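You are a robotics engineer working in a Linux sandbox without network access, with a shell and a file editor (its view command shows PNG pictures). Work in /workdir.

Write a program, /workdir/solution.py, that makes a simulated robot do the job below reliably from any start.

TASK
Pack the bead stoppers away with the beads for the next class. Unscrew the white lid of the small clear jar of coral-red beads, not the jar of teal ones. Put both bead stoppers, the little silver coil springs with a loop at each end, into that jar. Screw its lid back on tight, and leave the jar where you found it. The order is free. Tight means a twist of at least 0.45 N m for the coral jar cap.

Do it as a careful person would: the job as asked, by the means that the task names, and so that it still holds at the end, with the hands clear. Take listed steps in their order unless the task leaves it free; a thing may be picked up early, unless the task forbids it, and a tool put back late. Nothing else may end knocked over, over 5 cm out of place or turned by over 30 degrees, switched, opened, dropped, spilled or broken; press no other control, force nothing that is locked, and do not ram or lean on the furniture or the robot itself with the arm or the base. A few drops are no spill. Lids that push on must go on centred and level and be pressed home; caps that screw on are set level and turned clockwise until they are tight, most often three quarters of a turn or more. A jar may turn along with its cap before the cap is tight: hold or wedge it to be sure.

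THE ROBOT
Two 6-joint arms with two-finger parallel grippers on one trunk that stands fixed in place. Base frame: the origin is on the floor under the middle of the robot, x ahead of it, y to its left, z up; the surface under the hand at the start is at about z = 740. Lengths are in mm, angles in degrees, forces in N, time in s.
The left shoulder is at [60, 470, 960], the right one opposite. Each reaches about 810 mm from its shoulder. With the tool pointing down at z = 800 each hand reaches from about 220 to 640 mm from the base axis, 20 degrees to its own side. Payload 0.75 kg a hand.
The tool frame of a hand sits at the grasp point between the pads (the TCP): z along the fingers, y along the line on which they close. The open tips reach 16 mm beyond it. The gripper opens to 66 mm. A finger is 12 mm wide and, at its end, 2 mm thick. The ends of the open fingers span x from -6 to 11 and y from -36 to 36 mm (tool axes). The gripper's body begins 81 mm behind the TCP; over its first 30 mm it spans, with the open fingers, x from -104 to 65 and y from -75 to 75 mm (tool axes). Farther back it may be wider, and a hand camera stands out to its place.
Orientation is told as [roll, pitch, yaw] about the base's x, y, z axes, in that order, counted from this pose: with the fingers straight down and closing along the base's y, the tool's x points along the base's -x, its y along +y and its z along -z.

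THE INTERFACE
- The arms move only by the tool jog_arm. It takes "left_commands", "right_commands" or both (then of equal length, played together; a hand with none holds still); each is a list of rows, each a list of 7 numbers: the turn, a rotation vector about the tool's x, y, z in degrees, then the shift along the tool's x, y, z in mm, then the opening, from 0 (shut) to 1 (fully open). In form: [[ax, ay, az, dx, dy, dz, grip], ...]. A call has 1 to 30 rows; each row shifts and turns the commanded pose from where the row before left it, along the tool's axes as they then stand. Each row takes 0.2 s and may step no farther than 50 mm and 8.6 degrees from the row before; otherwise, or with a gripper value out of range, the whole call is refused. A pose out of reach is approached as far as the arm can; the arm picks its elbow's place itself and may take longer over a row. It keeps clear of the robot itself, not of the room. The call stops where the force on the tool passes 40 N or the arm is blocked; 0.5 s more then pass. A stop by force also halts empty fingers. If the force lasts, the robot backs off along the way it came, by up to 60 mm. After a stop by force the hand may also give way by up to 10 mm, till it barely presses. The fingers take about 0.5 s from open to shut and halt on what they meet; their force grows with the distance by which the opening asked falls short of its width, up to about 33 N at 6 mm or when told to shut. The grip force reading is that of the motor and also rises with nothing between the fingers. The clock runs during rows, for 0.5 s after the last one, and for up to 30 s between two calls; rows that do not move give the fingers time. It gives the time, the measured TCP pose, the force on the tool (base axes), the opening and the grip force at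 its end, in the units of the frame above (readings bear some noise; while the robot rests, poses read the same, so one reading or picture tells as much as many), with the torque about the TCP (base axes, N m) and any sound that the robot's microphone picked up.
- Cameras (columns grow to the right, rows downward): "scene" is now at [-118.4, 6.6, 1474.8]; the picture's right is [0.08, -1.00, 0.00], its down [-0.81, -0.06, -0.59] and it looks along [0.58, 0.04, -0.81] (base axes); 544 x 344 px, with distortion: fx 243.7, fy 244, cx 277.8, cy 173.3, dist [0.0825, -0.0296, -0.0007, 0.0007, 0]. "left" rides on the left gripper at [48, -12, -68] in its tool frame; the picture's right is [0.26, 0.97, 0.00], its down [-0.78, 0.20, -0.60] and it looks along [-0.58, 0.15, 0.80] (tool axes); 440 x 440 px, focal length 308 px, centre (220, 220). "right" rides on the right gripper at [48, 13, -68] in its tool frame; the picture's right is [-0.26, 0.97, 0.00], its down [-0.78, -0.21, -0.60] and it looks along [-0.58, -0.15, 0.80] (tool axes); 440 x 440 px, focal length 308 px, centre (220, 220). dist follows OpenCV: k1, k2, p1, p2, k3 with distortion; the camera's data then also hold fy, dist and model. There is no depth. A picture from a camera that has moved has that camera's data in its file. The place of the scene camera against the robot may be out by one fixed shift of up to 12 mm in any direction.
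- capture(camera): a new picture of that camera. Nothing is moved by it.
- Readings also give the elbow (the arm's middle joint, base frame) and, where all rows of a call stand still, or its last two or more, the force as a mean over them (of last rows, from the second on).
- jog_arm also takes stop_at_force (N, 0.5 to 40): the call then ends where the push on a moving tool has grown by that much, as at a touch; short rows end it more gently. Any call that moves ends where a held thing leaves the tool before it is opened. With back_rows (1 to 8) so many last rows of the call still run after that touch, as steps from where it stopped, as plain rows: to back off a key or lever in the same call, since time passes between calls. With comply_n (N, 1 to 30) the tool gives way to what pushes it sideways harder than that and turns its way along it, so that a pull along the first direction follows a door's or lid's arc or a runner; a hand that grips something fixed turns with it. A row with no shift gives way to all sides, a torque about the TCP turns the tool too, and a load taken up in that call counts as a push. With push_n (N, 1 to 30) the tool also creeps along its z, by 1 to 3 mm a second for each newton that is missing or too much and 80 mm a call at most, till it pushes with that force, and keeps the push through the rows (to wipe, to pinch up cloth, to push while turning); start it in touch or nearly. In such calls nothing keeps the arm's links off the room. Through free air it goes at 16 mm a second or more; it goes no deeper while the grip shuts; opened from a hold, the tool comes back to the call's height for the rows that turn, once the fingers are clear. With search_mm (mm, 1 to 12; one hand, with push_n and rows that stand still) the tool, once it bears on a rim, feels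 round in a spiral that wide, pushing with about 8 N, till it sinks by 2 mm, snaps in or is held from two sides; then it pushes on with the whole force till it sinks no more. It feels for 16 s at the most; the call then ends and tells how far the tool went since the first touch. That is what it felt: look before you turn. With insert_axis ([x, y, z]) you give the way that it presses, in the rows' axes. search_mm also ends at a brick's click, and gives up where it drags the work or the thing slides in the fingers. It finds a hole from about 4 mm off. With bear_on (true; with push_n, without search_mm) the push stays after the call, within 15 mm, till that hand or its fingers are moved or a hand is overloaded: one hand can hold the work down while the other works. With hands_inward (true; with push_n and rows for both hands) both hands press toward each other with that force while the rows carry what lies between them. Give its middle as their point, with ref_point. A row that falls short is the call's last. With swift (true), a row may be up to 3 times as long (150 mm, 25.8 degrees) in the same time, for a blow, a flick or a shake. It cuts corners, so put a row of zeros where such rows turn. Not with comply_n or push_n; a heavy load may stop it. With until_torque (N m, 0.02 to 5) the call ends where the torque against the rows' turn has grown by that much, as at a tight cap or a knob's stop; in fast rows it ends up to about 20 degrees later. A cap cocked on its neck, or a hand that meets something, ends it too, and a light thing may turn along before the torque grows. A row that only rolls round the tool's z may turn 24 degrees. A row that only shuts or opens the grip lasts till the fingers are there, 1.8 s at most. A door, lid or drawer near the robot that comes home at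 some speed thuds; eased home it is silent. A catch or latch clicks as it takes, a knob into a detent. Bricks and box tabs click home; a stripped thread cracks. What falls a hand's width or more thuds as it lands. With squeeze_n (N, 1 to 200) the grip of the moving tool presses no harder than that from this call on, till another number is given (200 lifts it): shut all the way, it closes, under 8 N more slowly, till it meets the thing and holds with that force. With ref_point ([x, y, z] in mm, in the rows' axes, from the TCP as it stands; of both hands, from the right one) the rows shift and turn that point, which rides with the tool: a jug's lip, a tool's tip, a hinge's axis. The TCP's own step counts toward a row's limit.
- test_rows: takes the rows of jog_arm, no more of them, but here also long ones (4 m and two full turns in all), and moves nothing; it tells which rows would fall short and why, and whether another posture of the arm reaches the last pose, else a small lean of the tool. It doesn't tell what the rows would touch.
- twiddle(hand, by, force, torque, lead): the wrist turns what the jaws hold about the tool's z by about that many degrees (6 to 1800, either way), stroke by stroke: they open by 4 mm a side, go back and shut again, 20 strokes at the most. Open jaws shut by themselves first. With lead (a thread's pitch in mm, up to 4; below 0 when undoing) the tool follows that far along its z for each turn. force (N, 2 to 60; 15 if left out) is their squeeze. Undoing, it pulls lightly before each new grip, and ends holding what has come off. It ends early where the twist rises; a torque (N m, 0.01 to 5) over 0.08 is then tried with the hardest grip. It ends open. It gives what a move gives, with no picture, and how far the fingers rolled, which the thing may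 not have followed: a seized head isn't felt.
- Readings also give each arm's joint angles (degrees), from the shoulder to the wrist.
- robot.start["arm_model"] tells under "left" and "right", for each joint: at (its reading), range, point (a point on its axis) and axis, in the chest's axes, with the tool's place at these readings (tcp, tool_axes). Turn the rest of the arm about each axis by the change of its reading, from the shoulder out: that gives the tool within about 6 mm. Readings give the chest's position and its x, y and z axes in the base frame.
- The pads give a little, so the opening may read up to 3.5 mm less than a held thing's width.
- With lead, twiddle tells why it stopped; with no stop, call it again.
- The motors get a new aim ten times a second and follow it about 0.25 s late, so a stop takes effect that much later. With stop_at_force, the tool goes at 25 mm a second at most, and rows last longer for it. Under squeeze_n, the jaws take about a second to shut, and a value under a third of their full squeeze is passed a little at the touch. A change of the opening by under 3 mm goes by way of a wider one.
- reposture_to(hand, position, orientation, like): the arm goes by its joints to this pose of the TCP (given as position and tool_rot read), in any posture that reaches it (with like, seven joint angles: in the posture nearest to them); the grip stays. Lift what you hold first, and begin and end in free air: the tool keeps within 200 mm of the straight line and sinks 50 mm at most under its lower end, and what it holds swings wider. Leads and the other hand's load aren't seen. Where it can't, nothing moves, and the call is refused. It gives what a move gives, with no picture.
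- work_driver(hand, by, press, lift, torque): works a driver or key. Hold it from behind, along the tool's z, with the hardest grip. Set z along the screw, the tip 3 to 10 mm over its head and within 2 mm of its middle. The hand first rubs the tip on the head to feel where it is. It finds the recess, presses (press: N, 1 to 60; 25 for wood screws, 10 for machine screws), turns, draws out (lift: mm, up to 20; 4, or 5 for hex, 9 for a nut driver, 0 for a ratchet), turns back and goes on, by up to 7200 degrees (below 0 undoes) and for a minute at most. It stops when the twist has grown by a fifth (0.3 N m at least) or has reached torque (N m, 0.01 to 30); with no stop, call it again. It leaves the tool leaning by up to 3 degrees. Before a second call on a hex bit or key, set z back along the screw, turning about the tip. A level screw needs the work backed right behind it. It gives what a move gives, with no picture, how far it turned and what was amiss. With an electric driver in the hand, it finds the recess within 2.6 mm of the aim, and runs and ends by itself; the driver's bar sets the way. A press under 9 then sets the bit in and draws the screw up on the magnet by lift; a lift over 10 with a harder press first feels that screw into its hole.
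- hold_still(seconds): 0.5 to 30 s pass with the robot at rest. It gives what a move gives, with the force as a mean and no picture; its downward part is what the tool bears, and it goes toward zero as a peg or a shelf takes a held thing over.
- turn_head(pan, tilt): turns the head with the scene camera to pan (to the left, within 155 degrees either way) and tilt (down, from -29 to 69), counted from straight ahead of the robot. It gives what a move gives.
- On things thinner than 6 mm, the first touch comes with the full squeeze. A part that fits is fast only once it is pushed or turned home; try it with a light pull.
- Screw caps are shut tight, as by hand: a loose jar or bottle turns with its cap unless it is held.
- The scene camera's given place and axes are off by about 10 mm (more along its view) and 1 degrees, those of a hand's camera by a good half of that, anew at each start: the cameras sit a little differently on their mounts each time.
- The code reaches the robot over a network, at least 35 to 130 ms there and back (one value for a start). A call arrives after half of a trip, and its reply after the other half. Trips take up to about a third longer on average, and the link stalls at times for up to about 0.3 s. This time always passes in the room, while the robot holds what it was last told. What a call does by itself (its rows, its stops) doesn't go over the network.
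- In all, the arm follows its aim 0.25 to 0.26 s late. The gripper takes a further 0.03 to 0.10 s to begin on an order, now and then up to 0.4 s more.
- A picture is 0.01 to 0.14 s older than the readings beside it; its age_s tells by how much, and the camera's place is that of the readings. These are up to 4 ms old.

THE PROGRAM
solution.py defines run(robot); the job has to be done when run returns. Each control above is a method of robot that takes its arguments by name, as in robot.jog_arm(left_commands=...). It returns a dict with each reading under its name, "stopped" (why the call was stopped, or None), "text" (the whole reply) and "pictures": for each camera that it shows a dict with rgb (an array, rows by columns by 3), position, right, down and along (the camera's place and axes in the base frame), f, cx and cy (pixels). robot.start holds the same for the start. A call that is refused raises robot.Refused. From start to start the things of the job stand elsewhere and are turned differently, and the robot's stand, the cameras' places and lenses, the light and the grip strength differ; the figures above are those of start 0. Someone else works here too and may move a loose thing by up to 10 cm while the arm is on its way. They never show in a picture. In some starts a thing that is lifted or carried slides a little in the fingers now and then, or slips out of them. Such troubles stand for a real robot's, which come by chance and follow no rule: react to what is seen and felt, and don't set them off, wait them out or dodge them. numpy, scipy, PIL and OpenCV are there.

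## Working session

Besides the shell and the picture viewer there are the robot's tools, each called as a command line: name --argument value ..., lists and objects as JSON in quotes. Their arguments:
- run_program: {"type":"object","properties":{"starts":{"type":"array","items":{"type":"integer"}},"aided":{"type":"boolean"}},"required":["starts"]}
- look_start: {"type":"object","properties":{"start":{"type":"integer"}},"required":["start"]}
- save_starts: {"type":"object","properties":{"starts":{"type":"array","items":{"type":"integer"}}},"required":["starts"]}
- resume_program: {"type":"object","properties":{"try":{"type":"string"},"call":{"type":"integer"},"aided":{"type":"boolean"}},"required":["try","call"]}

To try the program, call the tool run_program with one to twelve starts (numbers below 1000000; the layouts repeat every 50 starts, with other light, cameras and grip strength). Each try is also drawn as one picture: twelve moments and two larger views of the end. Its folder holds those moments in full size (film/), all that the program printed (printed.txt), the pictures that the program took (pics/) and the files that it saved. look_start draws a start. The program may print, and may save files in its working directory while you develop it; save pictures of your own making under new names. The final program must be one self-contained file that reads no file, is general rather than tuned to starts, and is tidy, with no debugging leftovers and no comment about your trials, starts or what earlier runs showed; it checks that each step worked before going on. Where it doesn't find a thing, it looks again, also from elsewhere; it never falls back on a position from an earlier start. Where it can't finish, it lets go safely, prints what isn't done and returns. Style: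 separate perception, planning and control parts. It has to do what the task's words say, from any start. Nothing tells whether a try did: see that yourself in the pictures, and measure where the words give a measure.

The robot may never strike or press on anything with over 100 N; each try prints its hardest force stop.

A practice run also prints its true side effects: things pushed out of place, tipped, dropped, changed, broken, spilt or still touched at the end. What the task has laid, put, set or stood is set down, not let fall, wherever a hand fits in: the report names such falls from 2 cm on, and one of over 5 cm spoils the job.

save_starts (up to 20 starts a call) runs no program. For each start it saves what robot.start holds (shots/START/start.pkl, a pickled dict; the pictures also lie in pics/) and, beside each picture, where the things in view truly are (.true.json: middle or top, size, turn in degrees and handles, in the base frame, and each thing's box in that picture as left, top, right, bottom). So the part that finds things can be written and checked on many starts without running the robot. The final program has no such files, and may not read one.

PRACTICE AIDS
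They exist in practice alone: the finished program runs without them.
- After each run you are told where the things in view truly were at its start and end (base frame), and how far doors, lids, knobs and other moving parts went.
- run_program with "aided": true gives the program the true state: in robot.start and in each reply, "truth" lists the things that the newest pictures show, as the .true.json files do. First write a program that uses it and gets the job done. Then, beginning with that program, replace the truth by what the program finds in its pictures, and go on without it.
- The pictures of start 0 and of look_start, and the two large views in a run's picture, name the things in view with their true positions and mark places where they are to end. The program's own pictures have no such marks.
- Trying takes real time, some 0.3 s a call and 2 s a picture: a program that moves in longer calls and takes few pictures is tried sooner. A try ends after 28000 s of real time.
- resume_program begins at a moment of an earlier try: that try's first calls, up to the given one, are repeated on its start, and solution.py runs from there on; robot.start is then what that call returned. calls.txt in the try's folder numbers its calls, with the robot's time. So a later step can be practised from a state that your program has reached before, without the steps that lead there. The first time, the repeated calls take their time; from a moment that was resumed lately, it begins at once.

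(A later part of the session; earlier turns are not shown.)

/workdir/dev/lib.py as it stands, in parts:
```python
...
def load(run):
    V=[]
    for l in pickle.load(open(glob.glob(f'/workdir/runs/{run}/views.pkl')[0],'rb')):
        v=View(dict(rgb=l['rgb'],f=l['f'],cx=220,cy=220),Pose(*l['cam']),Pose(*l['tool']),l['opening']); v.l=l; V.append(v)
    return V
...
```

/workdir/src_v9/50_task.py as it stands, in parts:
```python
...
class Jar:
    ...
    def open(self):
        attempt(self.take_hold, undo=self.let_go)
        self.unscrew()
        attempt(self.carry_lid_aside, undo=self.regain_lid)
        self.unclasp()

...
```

```bash
cd /workdir; ls runs | wc -l; ls runs | tail -20; ls runs/048_start90; cat runs/048_start90/printed.txt | tail -20; cat dev/trace.py; cat dev/dbg.py; cat dev/ev.sh
```

```text
208
045_start137
045_start138
045_start139
045_start150
045_start151
045_start152
046_start43
047_start90
047_start91
047_start92
047_start93
047_start94
047_start95
047_start96
047_start97
047_start98
047_start99
048_start90
048_start93
048_start95
calls.pkl
calls.txt
film
film.png
pics
printed.txt
solution.py
trace.txt
views.pkl
Not done: 1 of 2 stoppers were not seen to go into the jar.


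import functools as _ft, traceback as _tb
_RIG = []
_ri = Rig.__init__
def _rinit(self, robot): _ri(self, robot); _RIG.append(self)
Rig.__init__ = _rinit
def _short(r):
    if isinstance(r, Lid): return f"lid{r.centre} ax{r.axis[:2]*57.3} s{r.support:.2f}"
    if isinstance(r, Stopper): return f"st{r.centre} h{r.heading} s{r.score:.2f}"
    if isinstance(r, View): return ''
    if isinstance(r, (tuple, list)): return ' '.join(_short(x) for x in r)
    if isinstance(r, np.ndarray): return str(r) if r.size <= 3 else f"mid{r[:24].mean(0)}"
    return f"{r:.2f}" if isinstance(r, (float, np.floating)) else str(r)
_F = open('trace.txt', 'w')
def note(*a): print(*a, file=_F, flush=True)
def _wrap(name, fn):
    @_ft.wraps(fn)
    def w(*a, **k):
        rig = _RIG[0]
        try: r = fn(*a, **k)
        except Failure as e:
            if not getattr(e, 'told', 0): e.told = 1; note(f"{rig.reading['time']:.0f}", name, 'RAISED', e, f"v{len(LOG)-1}", trs(rig))
            raise
        note(f"{rig.reading['time']:.0f}", name, '' if r is None else _short(r), f"op {rig.reading['left_opening']}/{rig.reading['right_opening']} v{len(LOG)-1}", f"drift{a[0].drift}" if name == 'inspect' else '',
             trs(rig) if name in ('inspect', 'lid_over_seat', 'hold_closed', 'pick', 'lid_in_hand') else '')
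        return r
    return w
for _c in (Jar, Picker, Job):
    for _n, _f in list(vars(_c).items()):
        if callable(_f) and _n not in ('__init__', 'holds_stopper', 'guesses', 'search', 'look_at', 'undone', 'unclasp', 'let_go', 'let_go_of_lid', 'home_in'): setattr(_c, _n, _wrap(_n, _f))
see_lid = _wrap('see_lid', see_lid); metal_area = _wrap('metal', metal_area)
_settle = Arm.settle
def _s(self, target, within=1.2, *a, **k):
    t, n = self.rig.reading['time'], len(CALLS); r = _settle(self, target, within, *a, **k)
    note(f"   {self.side[0]} settle<{within} n{len(CALLS)-n} miss{self.pose.p-target.p} q{self.joints[1:3]}", '' if r else 'FAILED'); return r
Arm.settle = _s
_play = Arm.play
_OP = {}
def _p(self, rows, **o):
    r = _play(self, rows, **o); R = self.rig.reading
    if r: note(f"   !! {self.side} {R['time']} {r[:90]} F{self.read('ft_force')} T{self.read('ft_torque')} q{self.joints}")
    if len(rows) == 1 and rows[0][2] and abs(rows[0][2]) < 1.01: note('   twist', self.read('ft_torque')[2], round(self.joints[5], 1))
    for s in ('left', 'right'):
        g = self.grip if s == self.side else _OP.get(s, (1, 0))[0]
        if s in _OP and _OP[s][0] == g == 0 and abs(_OP[s][1] - R[s + '_opening']) > 0.6: note(f"   ## {s} opening {_OP[s][1]} -> {R[s + '_opening']} at {R['time']} pos {R[s + '_position']}")
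        _OP[s] = (g, R[s + '_opening'])
    snd = [l for l in R['text'].split('\n') if _re.search('sound|thud|click|crack|heard|microphone', l)]
    if snd: note('   ## sound', R['time'], snd)
    return r
Arm.play = _p
_rp = Arm.reposture
def _r(self, joints):
    t = self.rig.reading['time']; q = self.joints; _rp(self, joints); note(f"   {'!!' if np.abs(self.joints - q).max() > 1.2 else ''} reposture {self.side} {t} -> {self.rig.reading['time']} moved {self.joints - q}")
Arm.reposture = _r
_track = track_stopper
def track_stopper(view, guess, spread):
    r = _track(view, guess, spread); note('   track', _short(r), r and view.tool.inward(r.centre), f"v{len(LOG)-1}"); return r
_run = run
def run(robot):
    try: _run(robot)
    finally: dump()


import pickle as _pk, re as _re
np.set_printoptions(suppress=True, linewidth=220, precision=1)
LOG = []
def say(*a): print(*a)
def tr(rig, name): return [t for t in rig.reading.get('truth', []) if t['name'] == name]
def trs(rig):
    return ' '.join(f"{n[-7:]}{t['centre']}y{t['yaw']:.0f}t{t['tilt']}".replace('.0', '') for n in ('coral bead jar', 'coral jar cap', 'spring bead stopper') for t in tr(rig, n))
_look = Arm.look
def _logged_look(self):
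    v = _look(self)
    LOG.append(dict(side=self.side, rgb=v.rgb.astype(np.uint8), cam=(v.camera.p, v.camera.R), tool=(v.tool.p, v.tool.R), opening=v.opening,
                    f=v.focal[0], truth=self.rig.reading.get('truth'), time=self.rig.reading['time'], lean=self.lean))
    return v
Arm.look = _logged_look
def dump(): _pk.dump(LOG, open('views.pkl', 'wb'))
CALLS=[]
_call=Rig.call
def _logged_call(self,control,**a):
    r=_call(self,control,**a)
    if control!='capture': CALLS.append(dict(control=control,args=a,reply={k:v for k,v in r.items() if k not in('pictures','truth')}))
    return r
Rig.call=_logged_call
def dump(): _pk.dump(LOG, open('views.pkl', 'wb')); _pk.dump(CALLS, open('calls.pkl', 'wb'))
#!/bin/sh
# events of a run
for d in /workdir/runs/$1_start*; do echo "== ${d##*/}"; grep -E '!!|##|RAISED|FAILED|track None|lid_lies_at False|regrip| shift|put_in False|tighten|pick  op|metal' $d/trace.txt | grep -v 'torque grew' | sed -E 's/; the commanded.* F/ F/; s/ op .* v/ v/' | awk '/ metal /{m=m" "int($3); next} {print} END{print "metal" m}' | cut -c1-${2:-190}; done
```

```bash
cd /workdir; for d in runs/0[2-4]*; do n=$(grep -c reposture_to $d/calls.txt 2>/dev/null); t=$(tail -1 $d/calls.txt | cut -c1-30); echo "$(basename $d) $n"; done | awk '$2>4' | tr '\n' ';'; echo; ls -d runs/0[2-4]* | wc -l; cat shots/0/pics/*scene.true.json 2>/dev/null | head -60 || ls shots/0
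```

```text
026_start64 9;026_start66 11;026_start69 9;026_start70 9;026_start72 11;026_start74 9;027_start75 5;027_start76 6;027_start77 5;027_start78 5;028_start79 5;029_start80 5;030_start70 12;030_start81 10;030_start82 11;031_start85 5;033_start115 5;034_start123 9;034_start126 9;047_start90 5;048_start90 7;048_start93 14;
151
{"time_s": 0.0, "things": [{"name": "coral bead jar", "centre": [350.0, -150.0, 836.0], "size": [56.0, 56.0, 72.0], "yaw": -90.0, "tilt": 0, "foot_top_z": [800.0, 872.0], "box": [323, 174, 343, 193]}, {"name": "spring bead stopper", "centre": [418.0, 144.0, 745.0], "size": [36.0, 16.0, 10.0], "yaw": 5.0, "tilt": 0, "foot_top_z": [740.0, 750.0]}, {"name": "spring bead stopper", "centre": [439.0, 37.0, 745.0], "size": [36.0, 16.0, 10.0], "yaw": -92.0, "tilt": 0, "foot_top_z": [740.0, 750.0]}, {"name": "coral jar cap", "centre": [350.0, -150.0, 869.0], "size": [57.0, 57.0, 11.0], "yaw": -90.0, "tilt": 0, "foot_top_z": [864.0, 875.0], "box": [326, 165, 345, 183]}, {"name": "acrylic block", "centre": [350.0, -150.0, 770.0], "size": [60.0, 60.0, 60.0], "yaw": -90.0, "tilt": 0, "foot_top_z": [740.0, 800.0], "box": [320, 179, 340, 203]}, {"name": "silver band ring", "centre": [500.0, 50.0, 742.0], "size": [27.0, 27.0, 6.0], "yaw": -90.0, "tilt": 0, "foot_top_z": [739.0, 745.0]}, {"name": "silver signet ring", "centre": [500.0, 10.0, 744.0], "size": [29.0, 28.0, 9.0], "yaw": -90.0, "tilt": 0, "foot_top_z": [739.0, 748.0], "box": [282, 157, 289, 162]}, {"name": "repair dish", "centre": [540.0, 160.0, 752.0], "size": [110.0, 110.0, 24.0], "yaw": -90.0, "tilt": 0, "foot_top_z": [740.0, 764.0], "box": [236, 136, 263, 156]}, {"name": "silver bangle", "centre": [570.0, 30.0, 743.0], "size": [71.0, 69.0, 8.0], "yaw": -90.0, "tilt": 0, "foot_top_z": [739.0, 747.0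], "box": [274, 140, 290, 152]}, {"name": "round resin pendant", "centre": [530.0, -110.0, 742.0], "size": [32.0, 32.0, 5.0], "yaw": -90.0, "tilt": 0, "foot_top_z": [740.0, 745.0], "box": [312, 151, 321, 159]}, {"name": "oval resin pendant", "centre": [530.0, -170.0, 742.0], "size": [32.0, 43.0, 5.0], "yaw": -90.0, "tilt": 0, "foot_top_z": [740.0, 745.0], "box": [328, 151, 336, 162]}, {"name": "bead dish", "centre": [515.0, 310.0, 757.0], "size": [75.0, 73.0, 35.0], "yaw": -90.0, "tilt": 0, "foot_top_z": [740.0, 775.0], "box": [200, 139, 221, 158]}]}
```

```bash
cd /workdir; cut -c1-260 runs/048_start90/trace.txt | grep -v twist | sed -n 30,110p
```

```text
79 grip_lid lid[ 348.  -146.6  871. ] ax[-0.   0.5] s0.99 op 52.2/58.9 v15  
79 take_hold  op 52.2/58.9 v15  
91 lid_over_seat lid[ 348.  -153.8  874.5] ax[-0.2  0.5] s0.00 lid[ 348.9 -155.5  874.9] ax[0.6 1.4] s0.87 op 52.1/58.9 v16  ead jar[351, -151, 838]y-90t0 jar cap[351, -152, 885]y-124t2
91 unscrew  op 52.1/58.9 v16  
   ## right opening 58.9 -> 58.0 at 98.0 pos [475.6, -359.7, 915.6]
98 check_lid_held  op 52.1/58.0 v16  
98 carry_lid_aside  op 52.1/58.0 v16  
104 open  op 65.9/58.0 v16  
   l settle<2.5 n0 miss[ 0.5 -0.8  1.4] q[39.7 54. ] 
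109 inspect  [ 351.8 -144.9  816.5] op 65.9/58.0 v17 drift[ 1.1 -1.5  0. ] ead jar[351, -151, 836]y-90t0 jar cap[478, -361, 908]y-148t1
109 metal 0.00 op 65.9/58.0 v17  
112 note st[356.9 184.  744.7] h240 s0.17 st[390.9  55.  744.7] h180 s0.11 op 65.9/58.0 v18  
   l settle<4.0 n1 miss[0.8 0.2 2.8] q[ 25.2 103.5] 
   track st[358.4 187.6 749.9] h237 s0.29 [ 6.  -1.5 68.9] v19
   l settle<2.0 n1 miss[-1.6  0.7 -0.6] q[ 29.  104.8] 
   track st[358.6 188.7 747.9] h234 s0.28 [ 3.9  1.6 38.7] v20
   l settle<1.5 n2 miss[ 0.5 -0.1 -0.4] q[ 30.8 104.8] 
   track st[358.8 188.7 747.9] h234 s0.26 [ 2.6 -0.3 24.9] v21
   l settle<1.4 n0 miss[ 0.3 -0.1 -0.4] q[ 30.8 104.8] 
   !! left 134.2 stopped in row 1 (left hand): the force on the tool passed its limit at 40 N (the readings F[4.5, -2.0, 1.1] T[-0.12, 0.21, 0.05] q[ 44.9  33.1 105.3  -4.   43.2 -78.4]
   ## left opening 18.9 -> 14.5 at 135.2 pos [354.8, 189.3, 754.9]
135 pinch st[358.8 188.7 747.9] h234 s0.26 op 14.5/58.0 v21  
140 pick mid[ 1.9 -0.  11.3] op 14.5/58.0 v21  ead jar[351, -151, 836]y-90t0 jar cap[479, -360, 909]y-148t1 stopper[357, 187, 907]y-124t0 stopper[393, 49, 745]y-171t0
140 try_for mid[ 1.9 -0.  11.3] op 14.5/58.0 v21  
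140 fetch mid[ 1.9 -0.  11.3] op 14.5/58.0 v21  
    reposture left 139.7 -> 140.5 moved [-0.  -0.  -0.  -0.  -0.1  0.2]
   l settle<2.5 n2 miss[1.1 0.6 0.5] q[40.1 53.5] 
147 inspect  [ 351.7 -144.7  816.5] op 14.5/58.0 v22 drift[ 1.  -1.3  0. ] ead jar[351, -151, 836]y-90t0 jar cap[479, -360, 908]y-148t1 stopper[313, -81, 940]y-63t21
   l settle<2.0 n1 miss[-0.7  0.8 -1.4] q[45.  63.1] 
   l settle<2.5 n1 miss[-1.  -0.8  0.3] q[46.6 63.3] 
159 put_in True op 21.2/58.0 v22  
   l settle<2.5 n0 miss[ 0.3  1.2 -0.3] q[39.9 53.8] 
163 inspect  [ 351.5 -144.8  816.5] op 66.0/58.0 v23 drift[ 0.8 -1.4  0. ] ead jar[351, -152, 836]y-90t0 jar cap[479, -360, 908]y-148t1 stopper[349, -156, 835]y-55t28
163 metal 96.14 op 66.0/58.0 v23  
166 note st[395.1  52.9 744.7] h180 s0.16 op 66.0/58.0 v24  
   l settle<4.0 n1 miss[ 0.2 -0.4 -1.8] q[47.3 63.3] 
   track st[395.2  55.2 747.2] h189 s0.30 [ 2.9  2.8 67. ] v25
   l settle<2.0 n1 miss[-0.1 -1.9  0.3] q[49.6 64.8] 
   track st[396.3  56.2 744.7] h186 s0.28 [ 1.1  2.7 40.1] v26
   l settle<1.5 n3 miss[ 0.3  1.1 -0.8] q[50.9 65.6] 
   track st[394.4  55.1 746.4] h189 s0.19 [ 5.  -1.9 22.8] v27
   l settle<1.4 n2 miss[ 0.4  0.2 -0.9] q[50.9 65.3] 
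192 pinch st[394.4  55.1 746.4] h189 s0.19 op 14.3/58.0 v27  
197 pick mid[ 3.   0.  11.3] op 14.3/58.0 v27  ead jar[351, -152, 836]y-90t0 jar cap[479, -360, 908]y-147t1 stopper[393, 51, 906]y-169t0
197 try_for mid[ 3.   0.  11.3] op 14.3/58.0 v27  
197 fetch mid[ 3.   0.  11.3] op 14.3/58.0 v27  
    reposture left 196.7 -> 197.6 moved [-0.  -0.1 -0.   0.1  0.2  0.1]
   !! left 200.7 stopped in row 13 (left hand): the held thing left the tool; the commanded pose is now the F[-0.7, 3.4, -2.1] T[-0.28, -0.19, -0.04] q[63.4 40.  53.7 -2.7 71.9 12.4]
   ## left opening 14.3 -> 0.0 at 200.7 pos [331.3, -51.3, 938.8]
   ## sound 200.7 ['heard: thud']
    reposture left 200.7 -> 201.5 moved [-0.   0.1  0.2  0.   0.   0.2]
   l settle<2.5 n0 miss[-0.8 -0.5  0.6] q[40.  53.6] 
204 inspect  [ 351.3 -144.8  816.5] op 0.0/58.0 v28 drift[ 0.6 -1.4  0. ] ead jar[351, -152, 836]y-90t0 jar cap[479, -360, 908]y-147t1 stopper[349, -156, 835]y-56t28
204 put_in False op 0.0/58.0 v28  
   l settle<2.5 n0 miss[-0.8  0.5  1.8] q[40.  53.2] 
207 inspect  [ 350.9 -144.   816.5] op 65.8/58.0 v29 drift[ 0.2 -0.6  0. ] ead jar[351, -152, 836]y-90t0 jar cap[479, -360, 908]y-147t1 stopper[349, -156, 835]y-56t28
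207 metal 100.53 op 65.8/58.0 v29  
209 note  op 65.8/58.0 v30  
212 note  op 65.8/58.0 v31  
216 note  op 65.8/58.0 v32  
219 note  op 65.8/57.8 v33  
223 note  op 65.8/57.8 v34  
227 note  op 65.8/57.8 v35  
231 note  op 65.8/57.8 v36  
234 note  op 65.8/57.8 v37  
   ## right opening 57.8 -> 57.1 at 238.0 pos [488.9, -509.6, 918.4]
242 note  op 65.8/57.1 v38  
245 note  op 65.8/57.1 v39  
245 fetch  op 65.8/57.1 v39  
245 pack False op 65.8/57.1 v39  
   l settle<2.5 n2 miss[ 0.1 -0.3 -1.1] q[40. 54.] 
251 inspect  [ 351.4 -144.6  816.5] op 65.8/57.1 v40 drift[ 0.7 -1.2  0. ] ead jar[351, -152, 836]y-90t0 jar cap[492, -510, 911]y-163t1 stopper[349, -156, 835]y-56t27
   l settle<4.0 n1 miss[-0.5  1.2 -0.8] q[ 45.9 102. ] 
   l settle<1.5 n5 miss[0.8 1.1 0.1] q[51.3 90.4] 
266 centre_by_beads [ 346.7 -153.6  860. ] op 65.8/56.8 v41  
   l settle<1.3 n6 miss[ 0.4 -0.3  0.1] q[54.7 82.9] 
277 clasp  op 51.8/56.8 v41  
277 centre_by_beads [ 347.5 -154.7  859.5] op 51.8/56.8 v42  
277 note_seat  op 51.8/56.8 v42  
277 hold_open  op 51.8/56.8 v42  
281 check_lid_held  op 51.8/56.8 v42  
```

View /workdir/runs/048_start90/film.png

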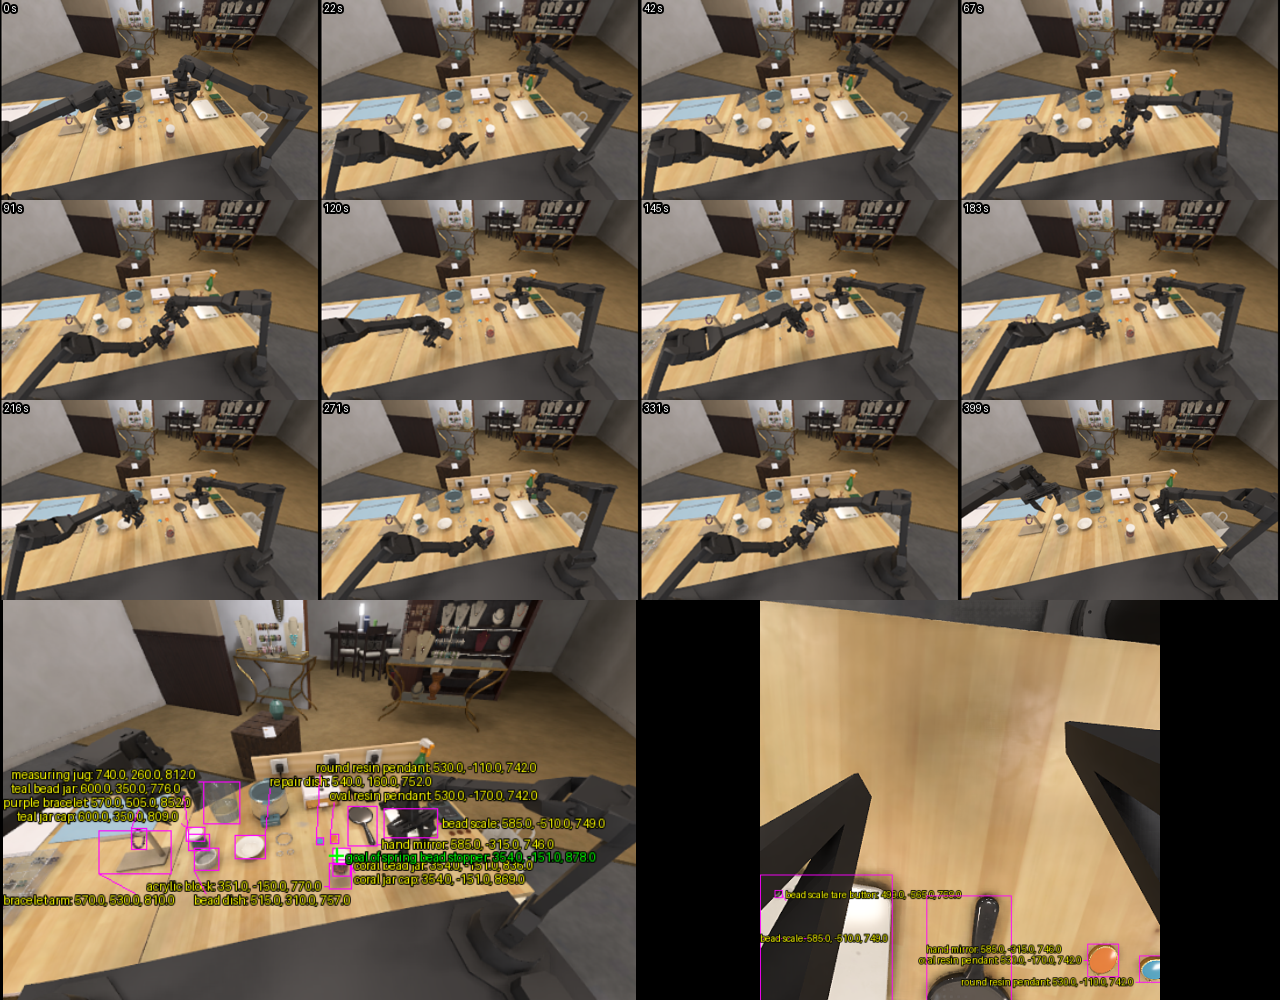

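```bash
cd /workdir; grep -l "left the tool" runs/*/trace.txt runs/*/printed.txt runs/*/calls.txt 2>/dev/null | tr '\n' ' '; echo; for f in $(grep -l "left the tool" runs/*/trace.txt); do echo "== $f"; grep -B3 -A2 "left the tool" $f | grep -E "pick |left the tool|opening" | cut -c1-200; done; head -5 runs/034_start123/calls.txt | cut -c1-200
```

```text
runs/014_start33/trace.txt runs/014_start7/trace.txt runs/016_start14/trace.txt runs/023_start38/trace.txt runs/023_start62/trace.txt runs/023_start65/trace.txt runs/024_start14/trace.txt runs/024_start33/trace.txt runs/024_start38/trace.txt runs/024_start62/trace.txt runs/026_start66/trace.txt runs/031_start85/trace.txt runs/033_start115/trace.txt runs/048_start90/trace.txt runs/048_start93/trace.txt runs/036_start126/printed.txt 
== runs/014_start33/trace.txt
   !! left 247.5 stopped in row 8 (left hand): the held thing left the tool; the commanded pose is now the  F[-10.2, 12.1, -4.9] T[-0.32, -0.08, -0.05] q[52.  44.9 50.4  0.4 66.9 84.2]
   ## left opening 14.5 -> 0.0 at 247.5 pos [437.0, -14.4, 912.6]
== runs/014_start7/trace.txt
   !! left 179.8 stopped in row 7 (left hand): the held thing left the tool; the commanded pose is now the  F[-2.3, 1.9, 0.0] T[-0.12, -0.28, -0.04] q[ 35.4  29.6 104.7   1.8  43.5 -35. ]
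   ## left opening 13.8 -> 0.0 at 179.8 pos [401.6, 221.5, 782.3]
184 pick  op 66.0/59.3 v26  ead jar[351, -101, 836]y-90t0 jar cap[499, -294, 907]y-154t1 stopper[354, -103, 836]y117t27 stopper[405, 224, 745]y-70t0
== runs/016_start14/trace.txt
180 pick mid[ 2.3  0.  10.2] op 7.9/55.8 v23  ead jar[437, -186, 836]y-86t0 jar cap[533, -419, 906]y-150t2 stopper[407, -23, 745]y-98t0 stopper[532, 50, 899]y64t13
   !! left 182.8 stopped in row 12 (left hand): the held thing left the tool; the commanded pose is now the F[-16.0, 21.6, -4.3] T[-0.19, -0.15, -0.06] q[51.6 46.4 48.8 -3.7 57.4 58.8]
   ## left opening 7.9 -> 0.0 at 182.8 pos [472.1, -31.6, 920.0]
== runs/023_start38/trace.txt
   !! left 155.2 stopped in row 6 (left hand): the held thing left the tool; the commanded pose is now the  F[3.9, -4.5, 5.5] T[0.19, 0.27, -0.02] q[ 46.1  46.6  55.5  -3.1  65.7 -90.8]
   ## left opening 10.3 -> 0.0 at 155.2 pos [479.2, 48.3, 864.4]
156 pick  op 65.9/56.9 v24  ead jar[437, -186, 836]y-85t0 jar cap[530, -413, 905]y-155t1 stopper[430, 86, 745]y102t0 stopper[450, 85, 747]y-116t6
== runs/023_start62/trace.txt
   !! left 194.2 stopped in row 5 (left hand): the held thing left the tool; the commanded pose is now the  F[2.1, -2.3, 5.7] T[0.3, 0.26, 0.07] q[ 52.8  26.  112.9  -6.9  38.9 -58.7]
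   ## left opening 14.5 -> 0.2 at 194.2 pos [307.8, 167.5, 778.3]
198 pick  op 66.0/55.9 v29  ead jar[399, -151, 836]y-85t0 jar cap[517, -366, 906]y-138t1 stopper[301, 180, 745]y72t0
225 pick mid[ 3.9 -0.  11.3] op 14.4/55.9 v33  ead jar[399, -151, 836]y-85t0 jar cap[517, -366, 906]y-138t1 stopper[298, 177, 905]y71t2
   !! left 228.5 stopped in row 13 (left hand): the held thing left the tool; the commanded pose is now the F[12.4, -27.0, 1.3] T[0.44, 0.12, 0.03] q[63.8 42.  58.6 -5.7 56.3 -0.9]
   ## left opening 14.4 -> 0.0 at 228.5 pos [347.7, -77.5, 904.3]
== runs/023_start65/trace.txt
145 pick mid[ 7.4 -0.  11.2] op 13.9/58.8 v21  ead jar[401, -100, 836]y-83t0 jar cap[540, -306, 908]y-151t1 stopper[352, 230, 900]y-8t5
   !! left 149.2 stopped in row 3 (left hand): the held thing left the tool; the commanded pose is now the  F[-7.8, 14.3, -4.8] T[-0.25, -0.17, 0.01] q[60.9 35.7 64.7 -3.9 56.7  2. ]
   ## left opening 13.9 -> 0.1 at 149.2 pos [359.6, -45.4, 930.4]
== runs/024_start14/trace.txt
   !! left 45.1 stopped in row 5 (left hand): the held thing left the tool; the commanded pose is now the  F[0.2, -0.9, 2.1] T[0.2, 0.28, 0.01] q[ 42.5  56.9  54.4  -1.2  49.7 104.9]
   ## left opening 16.2 -> 0.8 at 45.1 pos [525.3, 47.5, 776.3]
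49 pick  op 66.0/65.9 v5  ead jar[450, -200, 836]y-90t0 jar cap[450, -200, 869]y-90t0 stopper[407, -23, 745]y-98t0 stopper[530, 54, 745]y66t0
   !! left 88.8 stopped in row 4 (left hand): the held thing left the tool; the commanded pose is now the  F[-7.5, 6.5, 4.5] T[0.16, 0.28, 0.04] q[ 41.1  56.5  56.    5.2  47.4 -80.7]
   ## left opening 16.1 -> 0.0 at 88.8 pos [525.0, 46.4, 774.3]
93 pick  op 65.9/65.9 v9  ead jar[450, -200, 836]y-90t0 jar cap[450, -200, 869]y-90t0 stopper[407, -23, 745]y-98t0 stopper[531, 53, 745]y65t0
368 pick mid[ 3.5  0.  10.2] op 8.0/65.9 v30  ead jar[450, -200, 836]y-90t0 jar cap[450, -200, 869]y-90t0 stopper[487, -21, 745]y-94t0 stopper[426, -35, 893]y60t13
   !! left 371.2 stopped in row 14 (left hand): the held thing left the tool; the commanded pose is now the F[-2.1, 2.5, -2.5] T[-0.24, -0.18, 0.0] q[61.2 45.  57.4 -4.8 36.7 -2.4]
   ## left opening 8.0 -> 0.0 at 371.2 pos [395.5, -119.4, 915.0]
== runs/024_start33/trace.txt
220 pick mid[ 0.2 -0.  11.5] op 15.0/66.1 v18  ead jar[450, -200, 836]y-90t0 jar cap[450, -200, 869]y-90t0 stopper[443, 58, 891]y-41t2 stopper[524, 48, 745]y39t0
   !! left 229.4 stopped in row 12 (left hand): the held thing left the tool; the commanded pose is now the F[5.4, -8.1, 3.1] T[0.17, 0.07, 0.04] q[53.7 44.3 55.2 -1.2 50.2 51.9]
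   ## left opening 14.9 -> 0.8 at 229.4 pos [446.7, -50.9, 911.2]
290 pick mid[3.4 0.  9.8] op 8.0/66.1 v22  ead jar[450, -200, 836]y-90t0 jar cap[450, -200, 869]y-90t0 stopper[615, 19, 744]y154t133 stopper[529, 47, 894]y40t9
   !! left 303.6 stopped in row 9 (left hand): the held thing left the tool; the commanded pose is now the  F[-13.3, 14.9, -4.7] T[-0.3, -0.08, 0.02] q[47.7 48.3 44.8  2.8 59.1 -7.7]
   ## left opening 7.9 -> 0.0 at 303.6 pos [495.2, -21.0, 921.8]
   !! left 355.1 stopped in row 4 (left hand): the held thing left the tool; the commanded pose is now the  F[-12.7, 16.5, 4.5] T[-0.08, -0.16, -0.06] q[ 50.3  56.7  60.7 -13.8  31.7  22.8]
   ## left opening 37.6 -> 26.3 at 355.1 pos [497.0, -17.3, 768.8]
   ## left opening 26.3 -> 0.0 at 358.1 pos [436.4, 49.7, 765.1]
412 pick mid[5.3 0.  9.4] op 7.9/66.1 v31  ead jar[450, -200, 836]y-90t0 jar cap[450, -200, 869]y-90t0 stopper[525, -30, 895]y-10t2
   !! left 413.6 stopped in row 8 (left hand): the held thing left the tool; the commanded pose is now the  F[-13.1, 22.0, -0.1] T[-0.21, 0.07, -0.05] q[ 59.2  45.9  55.8 -12.5  37.2  20.3]
   ## left opening 7.9 -> 0.0 at 413.6 pos [432.1, -102.8, 917.2]
== runs/024_start38/trace.txt
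222 pick mid[ 2.7  0.  11.3] op 14.8/65.9 v18  ead jar[450, -200, 836]y-90t0 jar cap[450, -200, 869]y-90t0 stopper[421, 90, 898]y101t5 stopper[409, 61, 745]y-47t0
   !! left 229.2 stopped in row 3 (left hand): the held thing left the tool; the commanded pose is now the  F[16.5, -31.5, -2.5] T[0.36, 0.05, -0.02] q[61.9 51.6 48.8 -5.9 40.5  3.1]
   ## left opening 14.8 -> 0.4 at 229.2 pos [397.7, -135.8, 891.6]
270 pick mid[ 3.8 -0.  11.3] op 14.2/65.9 v22  ead jar[450, -200, 836]y-90t0 jar cap[450, -200, 869]y-90t0 stopper[403, 56, 899]y-47t1
   !! left 280.1 stopped in row 8 (left hand): the held thing left the tool; the commanded pose is now the  F[10.6, -12.2, 4.3] T[0.22, 0.27, -0.02] q[ 49.7  44.1  50.2  -0.1  69.6 -16.9]
   ## left opening 14.2 -> 0.0 at 280.1 pos [452.0, 7.6, 919.9]
370 pick mid[ 3.5 -0.  11.3] op 17.3/65.9 v31  ead jar[450, -200, 836]y-90t0 jar cap[450, -200, 869]y-90t0 stopper[389, 54, 904]y-147t133
   !! left 382.6 stopped in row 10 (left hand): the held thing left the tool; the commanded pose is now the F[-7.3, 11.8, -1.2] T[0.2, 0.24, 0.03] q[ 54.5  40.5  55.2  -2.7  80.4 -28.5]
   ## left opening 16.5 -> 0.0 at 382.6 pos [388.4, 25.4, 920.3]
== runs/024_start62/trace.txt
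358 pick mid[ 3.4 -0.  11.3] op 15.0/66.2 v31  ead jar[400, -150, 836]y-90t0 jar cap[400, -150, 869]y-90t0 stopper[321, 77, 745]y132t0 stopper[346, 99, 903]y180t3
   !! left 370.1 stopped in row 8 (left hand): the held thing left the tool; the commanded pose is now the  F[1.7, -1.3, -4.5] T[-0.26, -0.33, -0.05] q[50.3 41.9 80.2 -5.  55.7 33.3]
   ## left opening 15.0 -> 0.0 at 370.1 pos [394.5, 89.2, 785.1]
== runs/026_start66/trace.txt
   !! right 520.6 stopped in row 9 (right hand): the held thing left the tool; the commanded pose is now the F[-5.4, -3.6, -2.5] T[0.23, -0.36, -0.03] q[ 32.3   1.5 118.4   0.9  46.2  76.5]
   ## right opening 14.9 -> 0.0 at 520.6 pos [376.1, -267.7, 915.1]
== runs/031_start85/trace.txt
   !! left 207.0 stopped in row 7 (left hand): the held thing left the tool; the commanded pose is now the  F[-12.8, 15.1, -0.9] T[-0.24, -0.32, -0.01] q[ 49.3  63.3  39.6   4.8  64.5 -87. ]
   ## left opening 14.2 -> 0.0 at 207.0 pos [459.8, -18.3, 780.0]
211 pick  op 65.9/58.4 v28  ead jar[400, -201, 836]y-90t0 jar cap[491, -435, 907]y-159t0 stopper[354, 89, 745]y62t0
== runs/033_start115/trace.txt
   !! left 199.4 stopped in row 7 (left hand): the held thing left the tool; the commanded pose is now the  F[0.9, -0.1, 6.6] T[0.15, 0.28, 0.01] q[ 40.9   9.2 109.8  -2.6  56.9  29.9]
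   ## left opening 14.2 -> 0.0 at 199.4 pos [355.2, 224.8, 901.8]
201 pick  op 66.1/58.9 v27  ead jar[399, -101, 836]y-83t0 jar cap[539, -304, 911]y-150t0 stopper[280, 244, 744]y71t133
== runs/048_start90/trace.txt
   !! left 200.7 stopped in row 13 (left hand): the held thing left the tool; the commanded pose is now the F[-0.7, 3.4, -2.1] T[-0.28, -0.19, -0.04] q[63.4 40.  53.7 -2.7 71.9 12.4]
   ## left opening 14.3 -> 0.0 at 200.7 pos [331.3, -51.3, 938.8]
== runs/048_start93/trace.txt
   !! left 139.3 stopped in row 10 (left hand): the held thing left the tool; the commanded pose is now the F[9.4, -13.8, 1.1] T[-0.42, -0.09, -0.04] q[58.5 38.1 61.3  1.7 63.7 24.7]
   ## left opening 13.8 -> 0.0 at 139.3 pos [361.8, -32.5, 918.9]
1 0.8 s reposture_to
2 1.8 s reposture_to
3 2.1 s capture
4 4.6 s capture
5 7.3 s jog_arm
```

```bash
cd /workdir; cut -c1-230 runs/048_start93/trace.txt | grep -E "pick |pinch|track|lay_down|pass_over|left the tool|draw|note st|opening .* 0.0" | sed -n 1,90p
```

```text
2 note st[393.8  99.8 744.7] h15 s0.23 op 66.1/66.1 v0  
104 note st[404.3  99.6 744.7] h15 s0.23 st[256.3  14.6 744.7] h30 s0.09 op 66.0/57.1 v17  
   track st[398.1  95.  748.8] h12 s0.33 [ 9.7 -1.4 70.1] v18
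   track st[395.5  93.8 751.9] h15 s0.30 [ 6.   0.5 35.6] v19
   track st[395.4  94.3 750. ] h12 s0.28 [ 1.8 -0.  27.1] v20
132 pinch st[395.4  94.3 750. ] h12 s0.28 op 14.3/57.0 v20  
136 pick mid[ 2.4  0.  11.3] op 13.8/57.0 v20  ead jar[348, -201, 836]y-91t0 jar cap[454, -423, 906]y-152t0 stopper[396, 97, 904]y10t3
   !! left 139.3 stopped in row 10 (left hand): the held thing left the tool; the commanded pose is now the F[9.4, -13.8, 1.1] T[-0.42, -0.09, -0.04] q[58.5 38.1 61.3  1.7 63.7 24.7]
   ## left opening 13.8 -> 0.0 at 139.3 pos [361.8, -32.5, 918.9]
150 note st[248.3  15.5 744.7] h30 s0.18 st[ 381.3 -138.5  744.7] h300 s0.13 op 65.7/57.0 v23  
   track st[242.3  13.3 744.7] h24 s0.18 [-3.4 -2.  71.6] v24
   track st[241.5  13.3 744.7] h27 s0.18 [ 2.7 -1.  38.1] v25
   track st[241.1  13.7 744.7] h27 s0.15 [ 2.3 -0.5 25. ] v26
178 pinch st[241.1  13.7 744.7] h27 s0.15 op 14.4/57.0 v26  
183 pick mid[ 2.1  0.  11.3] op 14.4/57.0 v26  ead jar[348, -201, 836]y-91t0 jar cap[454, -423, 906]y-152t0 stopper[240, 14, 906]y25t1
206 note st[ 373.  -142.7  744.7] h315 s0.14 op 65.5/57.0 v29  
206 draw_nearer [ 373.  -142.7  744.7] op 65.5/57.0 v29  
209 note st[ 372.8 -142.9  744.7] h315 s0.17 op 65.5/57.0 v30  
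209 draw_nearer [ 372.8 -142.9  744.7] op 65.5/57.0 v30  
213 note st[ 373.3 -142.1  744.7] h315 s0.15 op 65.5/57.0 v31  
213 draw_nearer [ 373.3 -142.1  744.7] op 65.5/57.0 v31  
216 note st[ 372.6 -142.1  744.7] h315 s0.18 op 65.5/57.0 v32  
216 draw_nearer [ 372.6 -142.1  744.7] op 65.5/57.0 v32  
334 note st[ 365.1 -145.   744.7] h300 s0.13 op 65.9/66.0 v51  
334 draw_nearer [ 365.1 -145.   744.7] op 65.9/66.0 v51  
338 note st[ 365.1 -144.6  744.7] h300 s0.14 op 65.9/66.0 v52  
338 draw_nearer [ 365.1 -144.6  744.7] op 65.9/66.0 v52  
342 note st[ 365.5 -144.9  744.7] h300 s0.12 op 65.9/66.0 v53  
342 draw_nearer [ 365.5 -144.9  744.7] op 65.9/66.0 v53  
345 note st[ 365.  -144.2  744.7] h300 s0.12 op 65.9/66.0 v54  
   track st[ 363.9 -142.   752.6] h303 s0.24 [-0.8  0.9 60.7] v55
   track st[ 363.8 -142.6  750.2] h303 s0.20 [-7.1 -0.8 37.2] v56
   track st[ 364.1 -142.9  751.2] h303 s0.17 [-5.1  0.1 24. ] v57
371 pinch st[ 364.1 -142.9  751.2] h303 s0.17 op 65.9/14.2 v57  
385 draw_nearer [ 279.  -110.3  744.7] op 65.9/65.8 v57  
388 note st[ 285.  -129.2  744.7] h225 s0.10 op 65.9/65.8 v58  
   track st[ 286.4 -129.4  744.7] h78 s0.16 [-2.1  1.6 69.4] v59
   track st[ 285.6 -129.8  744.7] h81 s0.16 [-0.8  3.7 36.7] v60
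   track st[ 285.4 -132.4  744.7] h81 s0.14 [ 1.8  3.8 25.4] v61
418 pinch st[ 285.4 -132.4  744.7] h81 s0.14 op 65.9/10.7 v61  
422 pick mid[ 3.3  0.  11.6] op 65.9/9.0 v61  ead jar[350, -199, 836]y-92t0 jar cap[350, -199, 869]y-20t0 stopper[354, -201, 836]y115t27 stopper[290, -131, 901]y81t105
443 lay_down [246.2 -53.6 744.7] op 65.9/65.9 v62  
447 note st[243.  -45.9 744.7] h210 s0.11 op 65.9/65.9 v63  
447 pass_over True op 65.9/65.9 v63  
546 note st[253.3 -44.3 744.7] h210 s0.08 op 66.0/56.1 v80  
   track st[246.7 -48.9 744.7] h69 s0.26 [-6.3  1.  72. ] v81
554 pinch  op 66.0/56.1 v81  
558 pick  op 66.0/56.1 v81  ead jar[351, -199, 836]y-92t0 jar cap[452, -421, 901]y-101t0 stopper[247, -49, 744]y64t133
562 note st[253.2 -44.7 744.7] h210 s0.10 op 66.0/56.1 v82  
   track st[247.  -48.5 744.7] h66 s0.26 [-3.7  0.8 74.4] v83
569 pinch  op 66.0/56.1 v83  
574 pick  op 66.0/56.1 v83  ead jar[351, -199, 836]y-92t0 jar cap[452, -421, 902]y-101t0 stopper[247, -49, 744]y64t133
578 note st[252.5 -45.6 744.7] h210 s0.08 op 66.0/56.1 v84  
   track st[247.1 -48.6 744.7] h66 s0.26 [-4.4  1.7 72.1] v85
586 pinch  op 66.0/56.1 v85  
590 pick  op 66.0/56.1 v85  ead jar[351, -199, 836]y-92t0 jar cap[452, -421, 902]y-101t0 stopper[247, -49, 744]y64t133
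594 note st[252.9 -44.4 744.7] h210 s0.09 op 66.0/56.1 v86  
   track st[246.7 -48.6 744.7] h66 s0.27 [-4.1  1.3 72.4] v87
602 pinch  op 66.0/56.1 v87  
606 pick  op 66.0/56.1 v87  ead jar[351, -199, 836]y-92t0 jar cap[453, -421, 902]y-101t1 stopper[247, -49, 744]y64t133
728 note st[240.7 -47.1 744.7] h60 s0.11 op 65.9/65.7 v107  
   track st[245.1 -47.5 744.7] h66 s0.23 [-0.5 -3.8 73. ] v108
   track st[245.1 -47.9 744.7] h66 s0.23 [ 2.1 -1.2 36. ] v109
   track st[245.5 -47.7 744.7] h66 s0.21 [ 3.   0.5 25.5] v110
746 pinch st[245.5 -47.7 744.7] h66 s0.21 op 65.9/11.8 v110  
751 pick mid[ 4.6  0.  11.3] op 65.9/9.2 v110  ead jar[351, -198, 836]y-92t0 jar cap[351, -198, 869]y34t0 stopper[354, -201, 835]y115t20 stopper[248, -44, 895]y66t90
772 lay_down [243.2 -52.8 744.7] op 65.9/65.4 v111  
776 note st[235.8 -48.3 744.7] h210 s0.12 op 65.9/65.4 v112  
776 pass_over True op 65.9/65.4 v112  
871 note st[245.7 -48.  744.7] h210 s0.10 op 65.7/58.9 v129  
   track st[240.5 -51.8 744.7] h66 s0.26 [-4.5  1.9 70.9] v130
879 pinch  op 65.7/58.9 v130  
883 pick  op 65.7/58.9 v130  ead jar[351, -199, 836]y-92t0 jar cap[457, -421, 906]y-37t1 stopper[241, -52, 744]y62t133
887 note st[247.1 -47.8 744.7] h210 s0.10 op 65.7/58.9 v131  
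   track st[240.1 -52.2 744.7] h66 s0.27 [-4.6  0.9 72.1] v132
895 pinch  op 65.7/58.9 v132  
899 pick  op 65.7/58.9 v132  ead jar[351, -199, 836]y-92t0 jar cap[457, -421, 906]y-37t1 stopper[241, -52, 744]y62t133
903 note st[246.1 -48.6 744.7] h210 s0.10 op 65.7/58.9 v133  
   track st[240.7 -52.2 744.7] h66 s0.25 [-4.6  0.5 72.8] v134
911 pinch  op 65.7/58.9 v134  
915 pick  op 65.7/58.9 v134  ead jar[351, -199, 836]y-92t0 jar cap[457, -421, 906]y-37t1 stopper[241, -52, 744]y62t133
919 note st[244.9 -49.2 744.7] h60 s0.10 op 65.7/58.9 v135  
   track st[240.7 -52.2 744.7] h66 s0.28 [-0.4 -2.4 73.2] v136
   track st[238.9 -53.6 744.7] h66 s0.24 [ 1.  -1.5 36.8] v137
   track st[238.5 -53.  744.7] h66 s0.17 [ 2.8 -1.2 24.5] v138
943 pinch st[238.5 -53.  744.7] h66 s0.17 op 12.7/58.9 v138  
947 pick mid[ 4.2  0.  11.3] op 9.0/58.9 v138  ead jar[351, -199, 836]y-92t0 jar cap[457, -422, 906]y-37t1 stopper[236, -52, 901]y63t86
```

```bash
cd /workdir; tail -3 runs/034_start123/calls.txt; cat > dev/probe_none.py <<'E'
def run(robot):
    robot.hold_still(seconds=0.5)
E
cp dev/probe_none.py solution.py
```

```text
398 678.2 s capture
399 679.7 s jog_arm
400 682.6 s jog_arm
```

resume_program --try "034_start123" --call 400

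```text
start 123: the program ran to its end; ended at 684 s after 1 calls; force stops 0; side effects: none; picture: runs/049_start123/film.png
truly, at the start (base frame, mm): coral bead jar middle [400.0, -150.0, 836.0], turned -90.0 degrees; spring bead stopper middle [361.0, 126.0, 745.0], turned 63.0 degrees; spring bead stopper middle [418.0, 74.0, 745.0], turned -116.0 degrees; coral jar cap middle [400.0, -150.0, 869.0], turned -90.0 degrees; acrylic block middle [400.0, -150.0, 770.0], turned -90.0 degrees; oval resin pendant middle [580.0, -170.0, 742.0], turned -90.0 degrees; round resin pendant middle [580.0, -110.0, 742.0], turned -90.0 degrees; silver band ring middle [550.0, 50.0, 742.0], turned -90.0 degrees; silver signet ring middle [550.0, 10.0, 744.0], turned -90.0 degrees; repair dish middle [590.0, 160.0, 752.0], turned -90.0 degrees
truly, at the end (base frame, mm): coral bead jar middle [400.0, -149.0, 836.0], turned -89.0 degrees; spring bead stopper middle [402.0, -152.0, 833.0], turned 123.0 degrees; spring bead stopper middle [390.0, -153.0, 837.0], turned 111.0 degrees; coral jar cap middle [400.0, -149.0, 869.0], turned 74.0 degrees; acrylic block middle [400.0, -150.0, 770.0], turned -90.0 degrees; silver signet ring middle [550.0, 10.0, 744.0], turned -90.0 degrees; silver band ring middle [550.0, 50.0, 742.0], turned -90.0 degrees; oval resin pendant middle [580.0, -170.0, 742.0], turned -90.0 degrees; round resin pendant middle [580.0, -110.0, 742.0], turned -90.0 degrees; tool drawer middle [454.0, 92.0, 637.0], slid to 0.0 (shut 0.0, open 340.0); silver bangle middle [620.0, 30.0, 743.0], turned -90.0 degrees; repair dish middle [590.0, 160.0, 752.0], turned -90.0 degrees; hand mirror middle [635.0, -315.0, 746.0], turned 0.0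 degrees; cleaner start key middle [714.0, 94.0, 783.0], slid to -0.0 (shut 0.0, open 2.0); bead dish middle [565.0, 310.0, 757.0], turned -90.0 degrees; packing drawer middle [454.0, -437.0, 637.0], slid to 0.0 (shut 0.0, open 340.0)
truly, parts that move: bead scale tare button slides from 0 (shut) to 2 (open) mm: -0 at the start, -0 to -0 on the way, -0 at the end; 10 dollar key slides from 0 (shut) to 2 (open) mm: -0 at the start, -0 to -0 on the way, -0 at the end; packing drawer slides from 0 (shut) to 340 (open) mm: 0 at the start, 0 to 0 on the way, 0 at the end; 25 dollar key slides from 0 (shut) to 2 (open) mm: -0 at the start, -0 to -0 on the way, -0 at the end; tool drawer slides from 0 (shut) to 340 (open) mm: 0 at the start, 0 to 0 on the way, 0 at the end; cleaner start key slides from 0 (shut) to 2 (open) mm: -0 at the start, -0 to -0 on the way, -0 at the end; lamp timer key slides from 0 (shut) to 2 (open) mm: -0 at the start, -0 to -0 on the way, -0 at the end; turntable key slides from 0 (shut) to 2 (open) mm: -0 at the start, -0 to -0 on the way, -0 at the end
```

```bash
cd /workdir; ./build.sh src/50_task.py; cmp solution.py final_v9.py && echo "clean v9 restored"; ls runs | tail -3; cat dev/lib.py | head -60; cat dev/t_press.py
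```

```text
1797 solution.py
clean v9 restored
048_start93
048_start95
049_start123
import sys,pickle,json,time,glob
exec(''.join(open('/workdir/src/'+f).read() for f in ('10_head.py','20_perception.py','25_stoppers.py','30_planning.py')))
np.set_printoptions(suppress=True,linewidth=200,precision=1)
def load(run):
    V=[]
    for l in pickle.load(open(glob.glob(f'/workdir/runs/{run}/views.pkl')[0],'rb')):
        v=View(dict(rgb=l['rgb'],f=l['f'],cx=220,cy=220),Pose(*l['cam']),Pose(*l['tool']),l['opening']); v.l=l; V.append(v)
    return V
def true(v,name): return [t for t in (v.l['truth'] or []) if t['name']==name]
def circle(c,r,n=60):
    a=np.linspace(0,2*np.pi,n,endpoint=False); return c+r*np.c_[np.cos(a),np.sin(a),0*a]
def pic(v,pts=(),sc=2,crop=None):
    im=cv2.resize(v.rgb.astype(np.uint8),None,fx=sc,fy=sc,interpolation=cv2.INTER_CUBIC)
    for P,col in zip(pts,[(0,160,0),(0,0,255),(255,0,255),(0,200,200)]*3):
        for u in np.atleast_2d(v.project(P)): cv2.circle(im,tuple(np.round((u+.5)*sc-.5).astype(int)),1,col,-1)
    return im if crop is None else im[int(crop[1]*sc):int(crop[3]*sc),int(crop[0]*sc):int(crop[2]*sc)]
def show(ims,cols):
    ims=list(ims)
    while len(ims)%cols: ims.append(0*ims[0])
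    cv2.imwrite('/workdir/pics/m.png',np.vstack([np.hstack(ims[i:i+cols]) for i in range(0,len(ims),cols)])[...,::-1])
import pickle, glob, numpy as np, sys
out=[]
for d in sorted(sum((glob.glob(f'/workdir/runs/{r}_start*') for r in sys.argv[1:]),[])):
    try: C=pickle.load(open(d+'/calls.pkl','rb'))
    except Exception: continue
    for i,c in enumerate(C):
        if c['args'].get('push_n')==2.0 and 'left_commands' in c['args']:
            a,b,e=C[i-2]['reply'],C[i-1]['reply'],c['reply']
            out.append((b['left_ft_force'][2],e['left_ft_force'][2],a['left_ft_force'][2],b['left_position'][2],e['left_position'][2],*b['left_position'][:2],d[-12:],b['stopped'] or e['stopped']))
out.sort(key=lambda o:-o[0])
F=np.array([o[:5] for o in out]); print(len(F)); print(np.percentile(F,[5,25,50,75,95,100],axis=0).round(1))
for o in out[:8]: print(o)
```

```bash
cd /workdir; python3 - <<'E'
import pickle,glob,numpy as np
np.set_printoptions(suppress=True,precision=1,linewidth=200)
n=0
for d in sorted(glob.glob('runs/0[34]*_start*')):
    try: C=pickle.load(open(d+'/calls.pkl','rb'))
    except Exception: continue
    for i,c in enumerate(C):
        if c['args'].get('push_n')==2.0:
            n+=1
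            if c['reply']['stopped']:
                s='left' if 'left_commands' in c['args'] else 'right'
                print(d,s,c['reply']['stopped'][:330])
                for k in (i-2,i-1,i,i+1):
                    r=C[k]['reply']; print('   ',r['time'],r[s+'_position'],r[s+'_ft_force'],r[s+'_joint angles'],len(C[k]['args'][s+'_commands']), np.array(C[k]['args'][s+'_commands'])[:,3:6].sum(0))
print(n)
E
grep -h "drift\[" runs/*/trace.txt | sed -E 's/.*drift\[([^]]*)\].*/\1/' | awk '{d=sqrt($1*$1+$2*$2); if(d>6) print d}' | sort -n | tail -8
```

```text
123
23.5536
24.0185
24.8455
25.0799
25.5157
25.5895
25.7391
25.8182
```

```bash
cd /workdir; ls runs/047_start90/pics | grep png | sed -n 15,32p | tr '\n' ' '; cat dev/sheet.py
```

```text
044_left.png 047_left.png 048_left.png 051_right.png 056_right.png 063_right.png 070_left.png 079_left.png 082_left.png 086_left.png 089_left.png 093_left.png 105_left.png 119_left.png 121_left.png 125_left.png 129_left.png 135_left.png import sys, glob, os, cv2, numpy as np
d, lo, hi, cols, size = sys.argv[1], int(sys.argv[2]), int(sys.argv[3]), int(sys.argv[4]), int(sys.argv[5])
ims=[]
for f in sorted(glob.glob(d+'/pics/*.png')):
    n=int(os.path.basename(f).split('_')[0])
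    if lo<=n<=hi:
        im=cv2.resize(cv2.imread(f),(size,size),interpolation=cv2.INTER_AREA)
        cv2.putText(im,os.path.basename(f)[:-4],(3,14),0,0.5,(255,0,0),2); ims.append(im)
while len(ims)%cols: ims.append(np.zeros_like(ims[0]))
cv2.imwrite(sys.argv[6] if len(sys.argv)>6 else '/workdir/pics/m.png', np.vstack([np.hstack(ims[i:i+cols]) for i in range(0,len(ims),cols)]))
```

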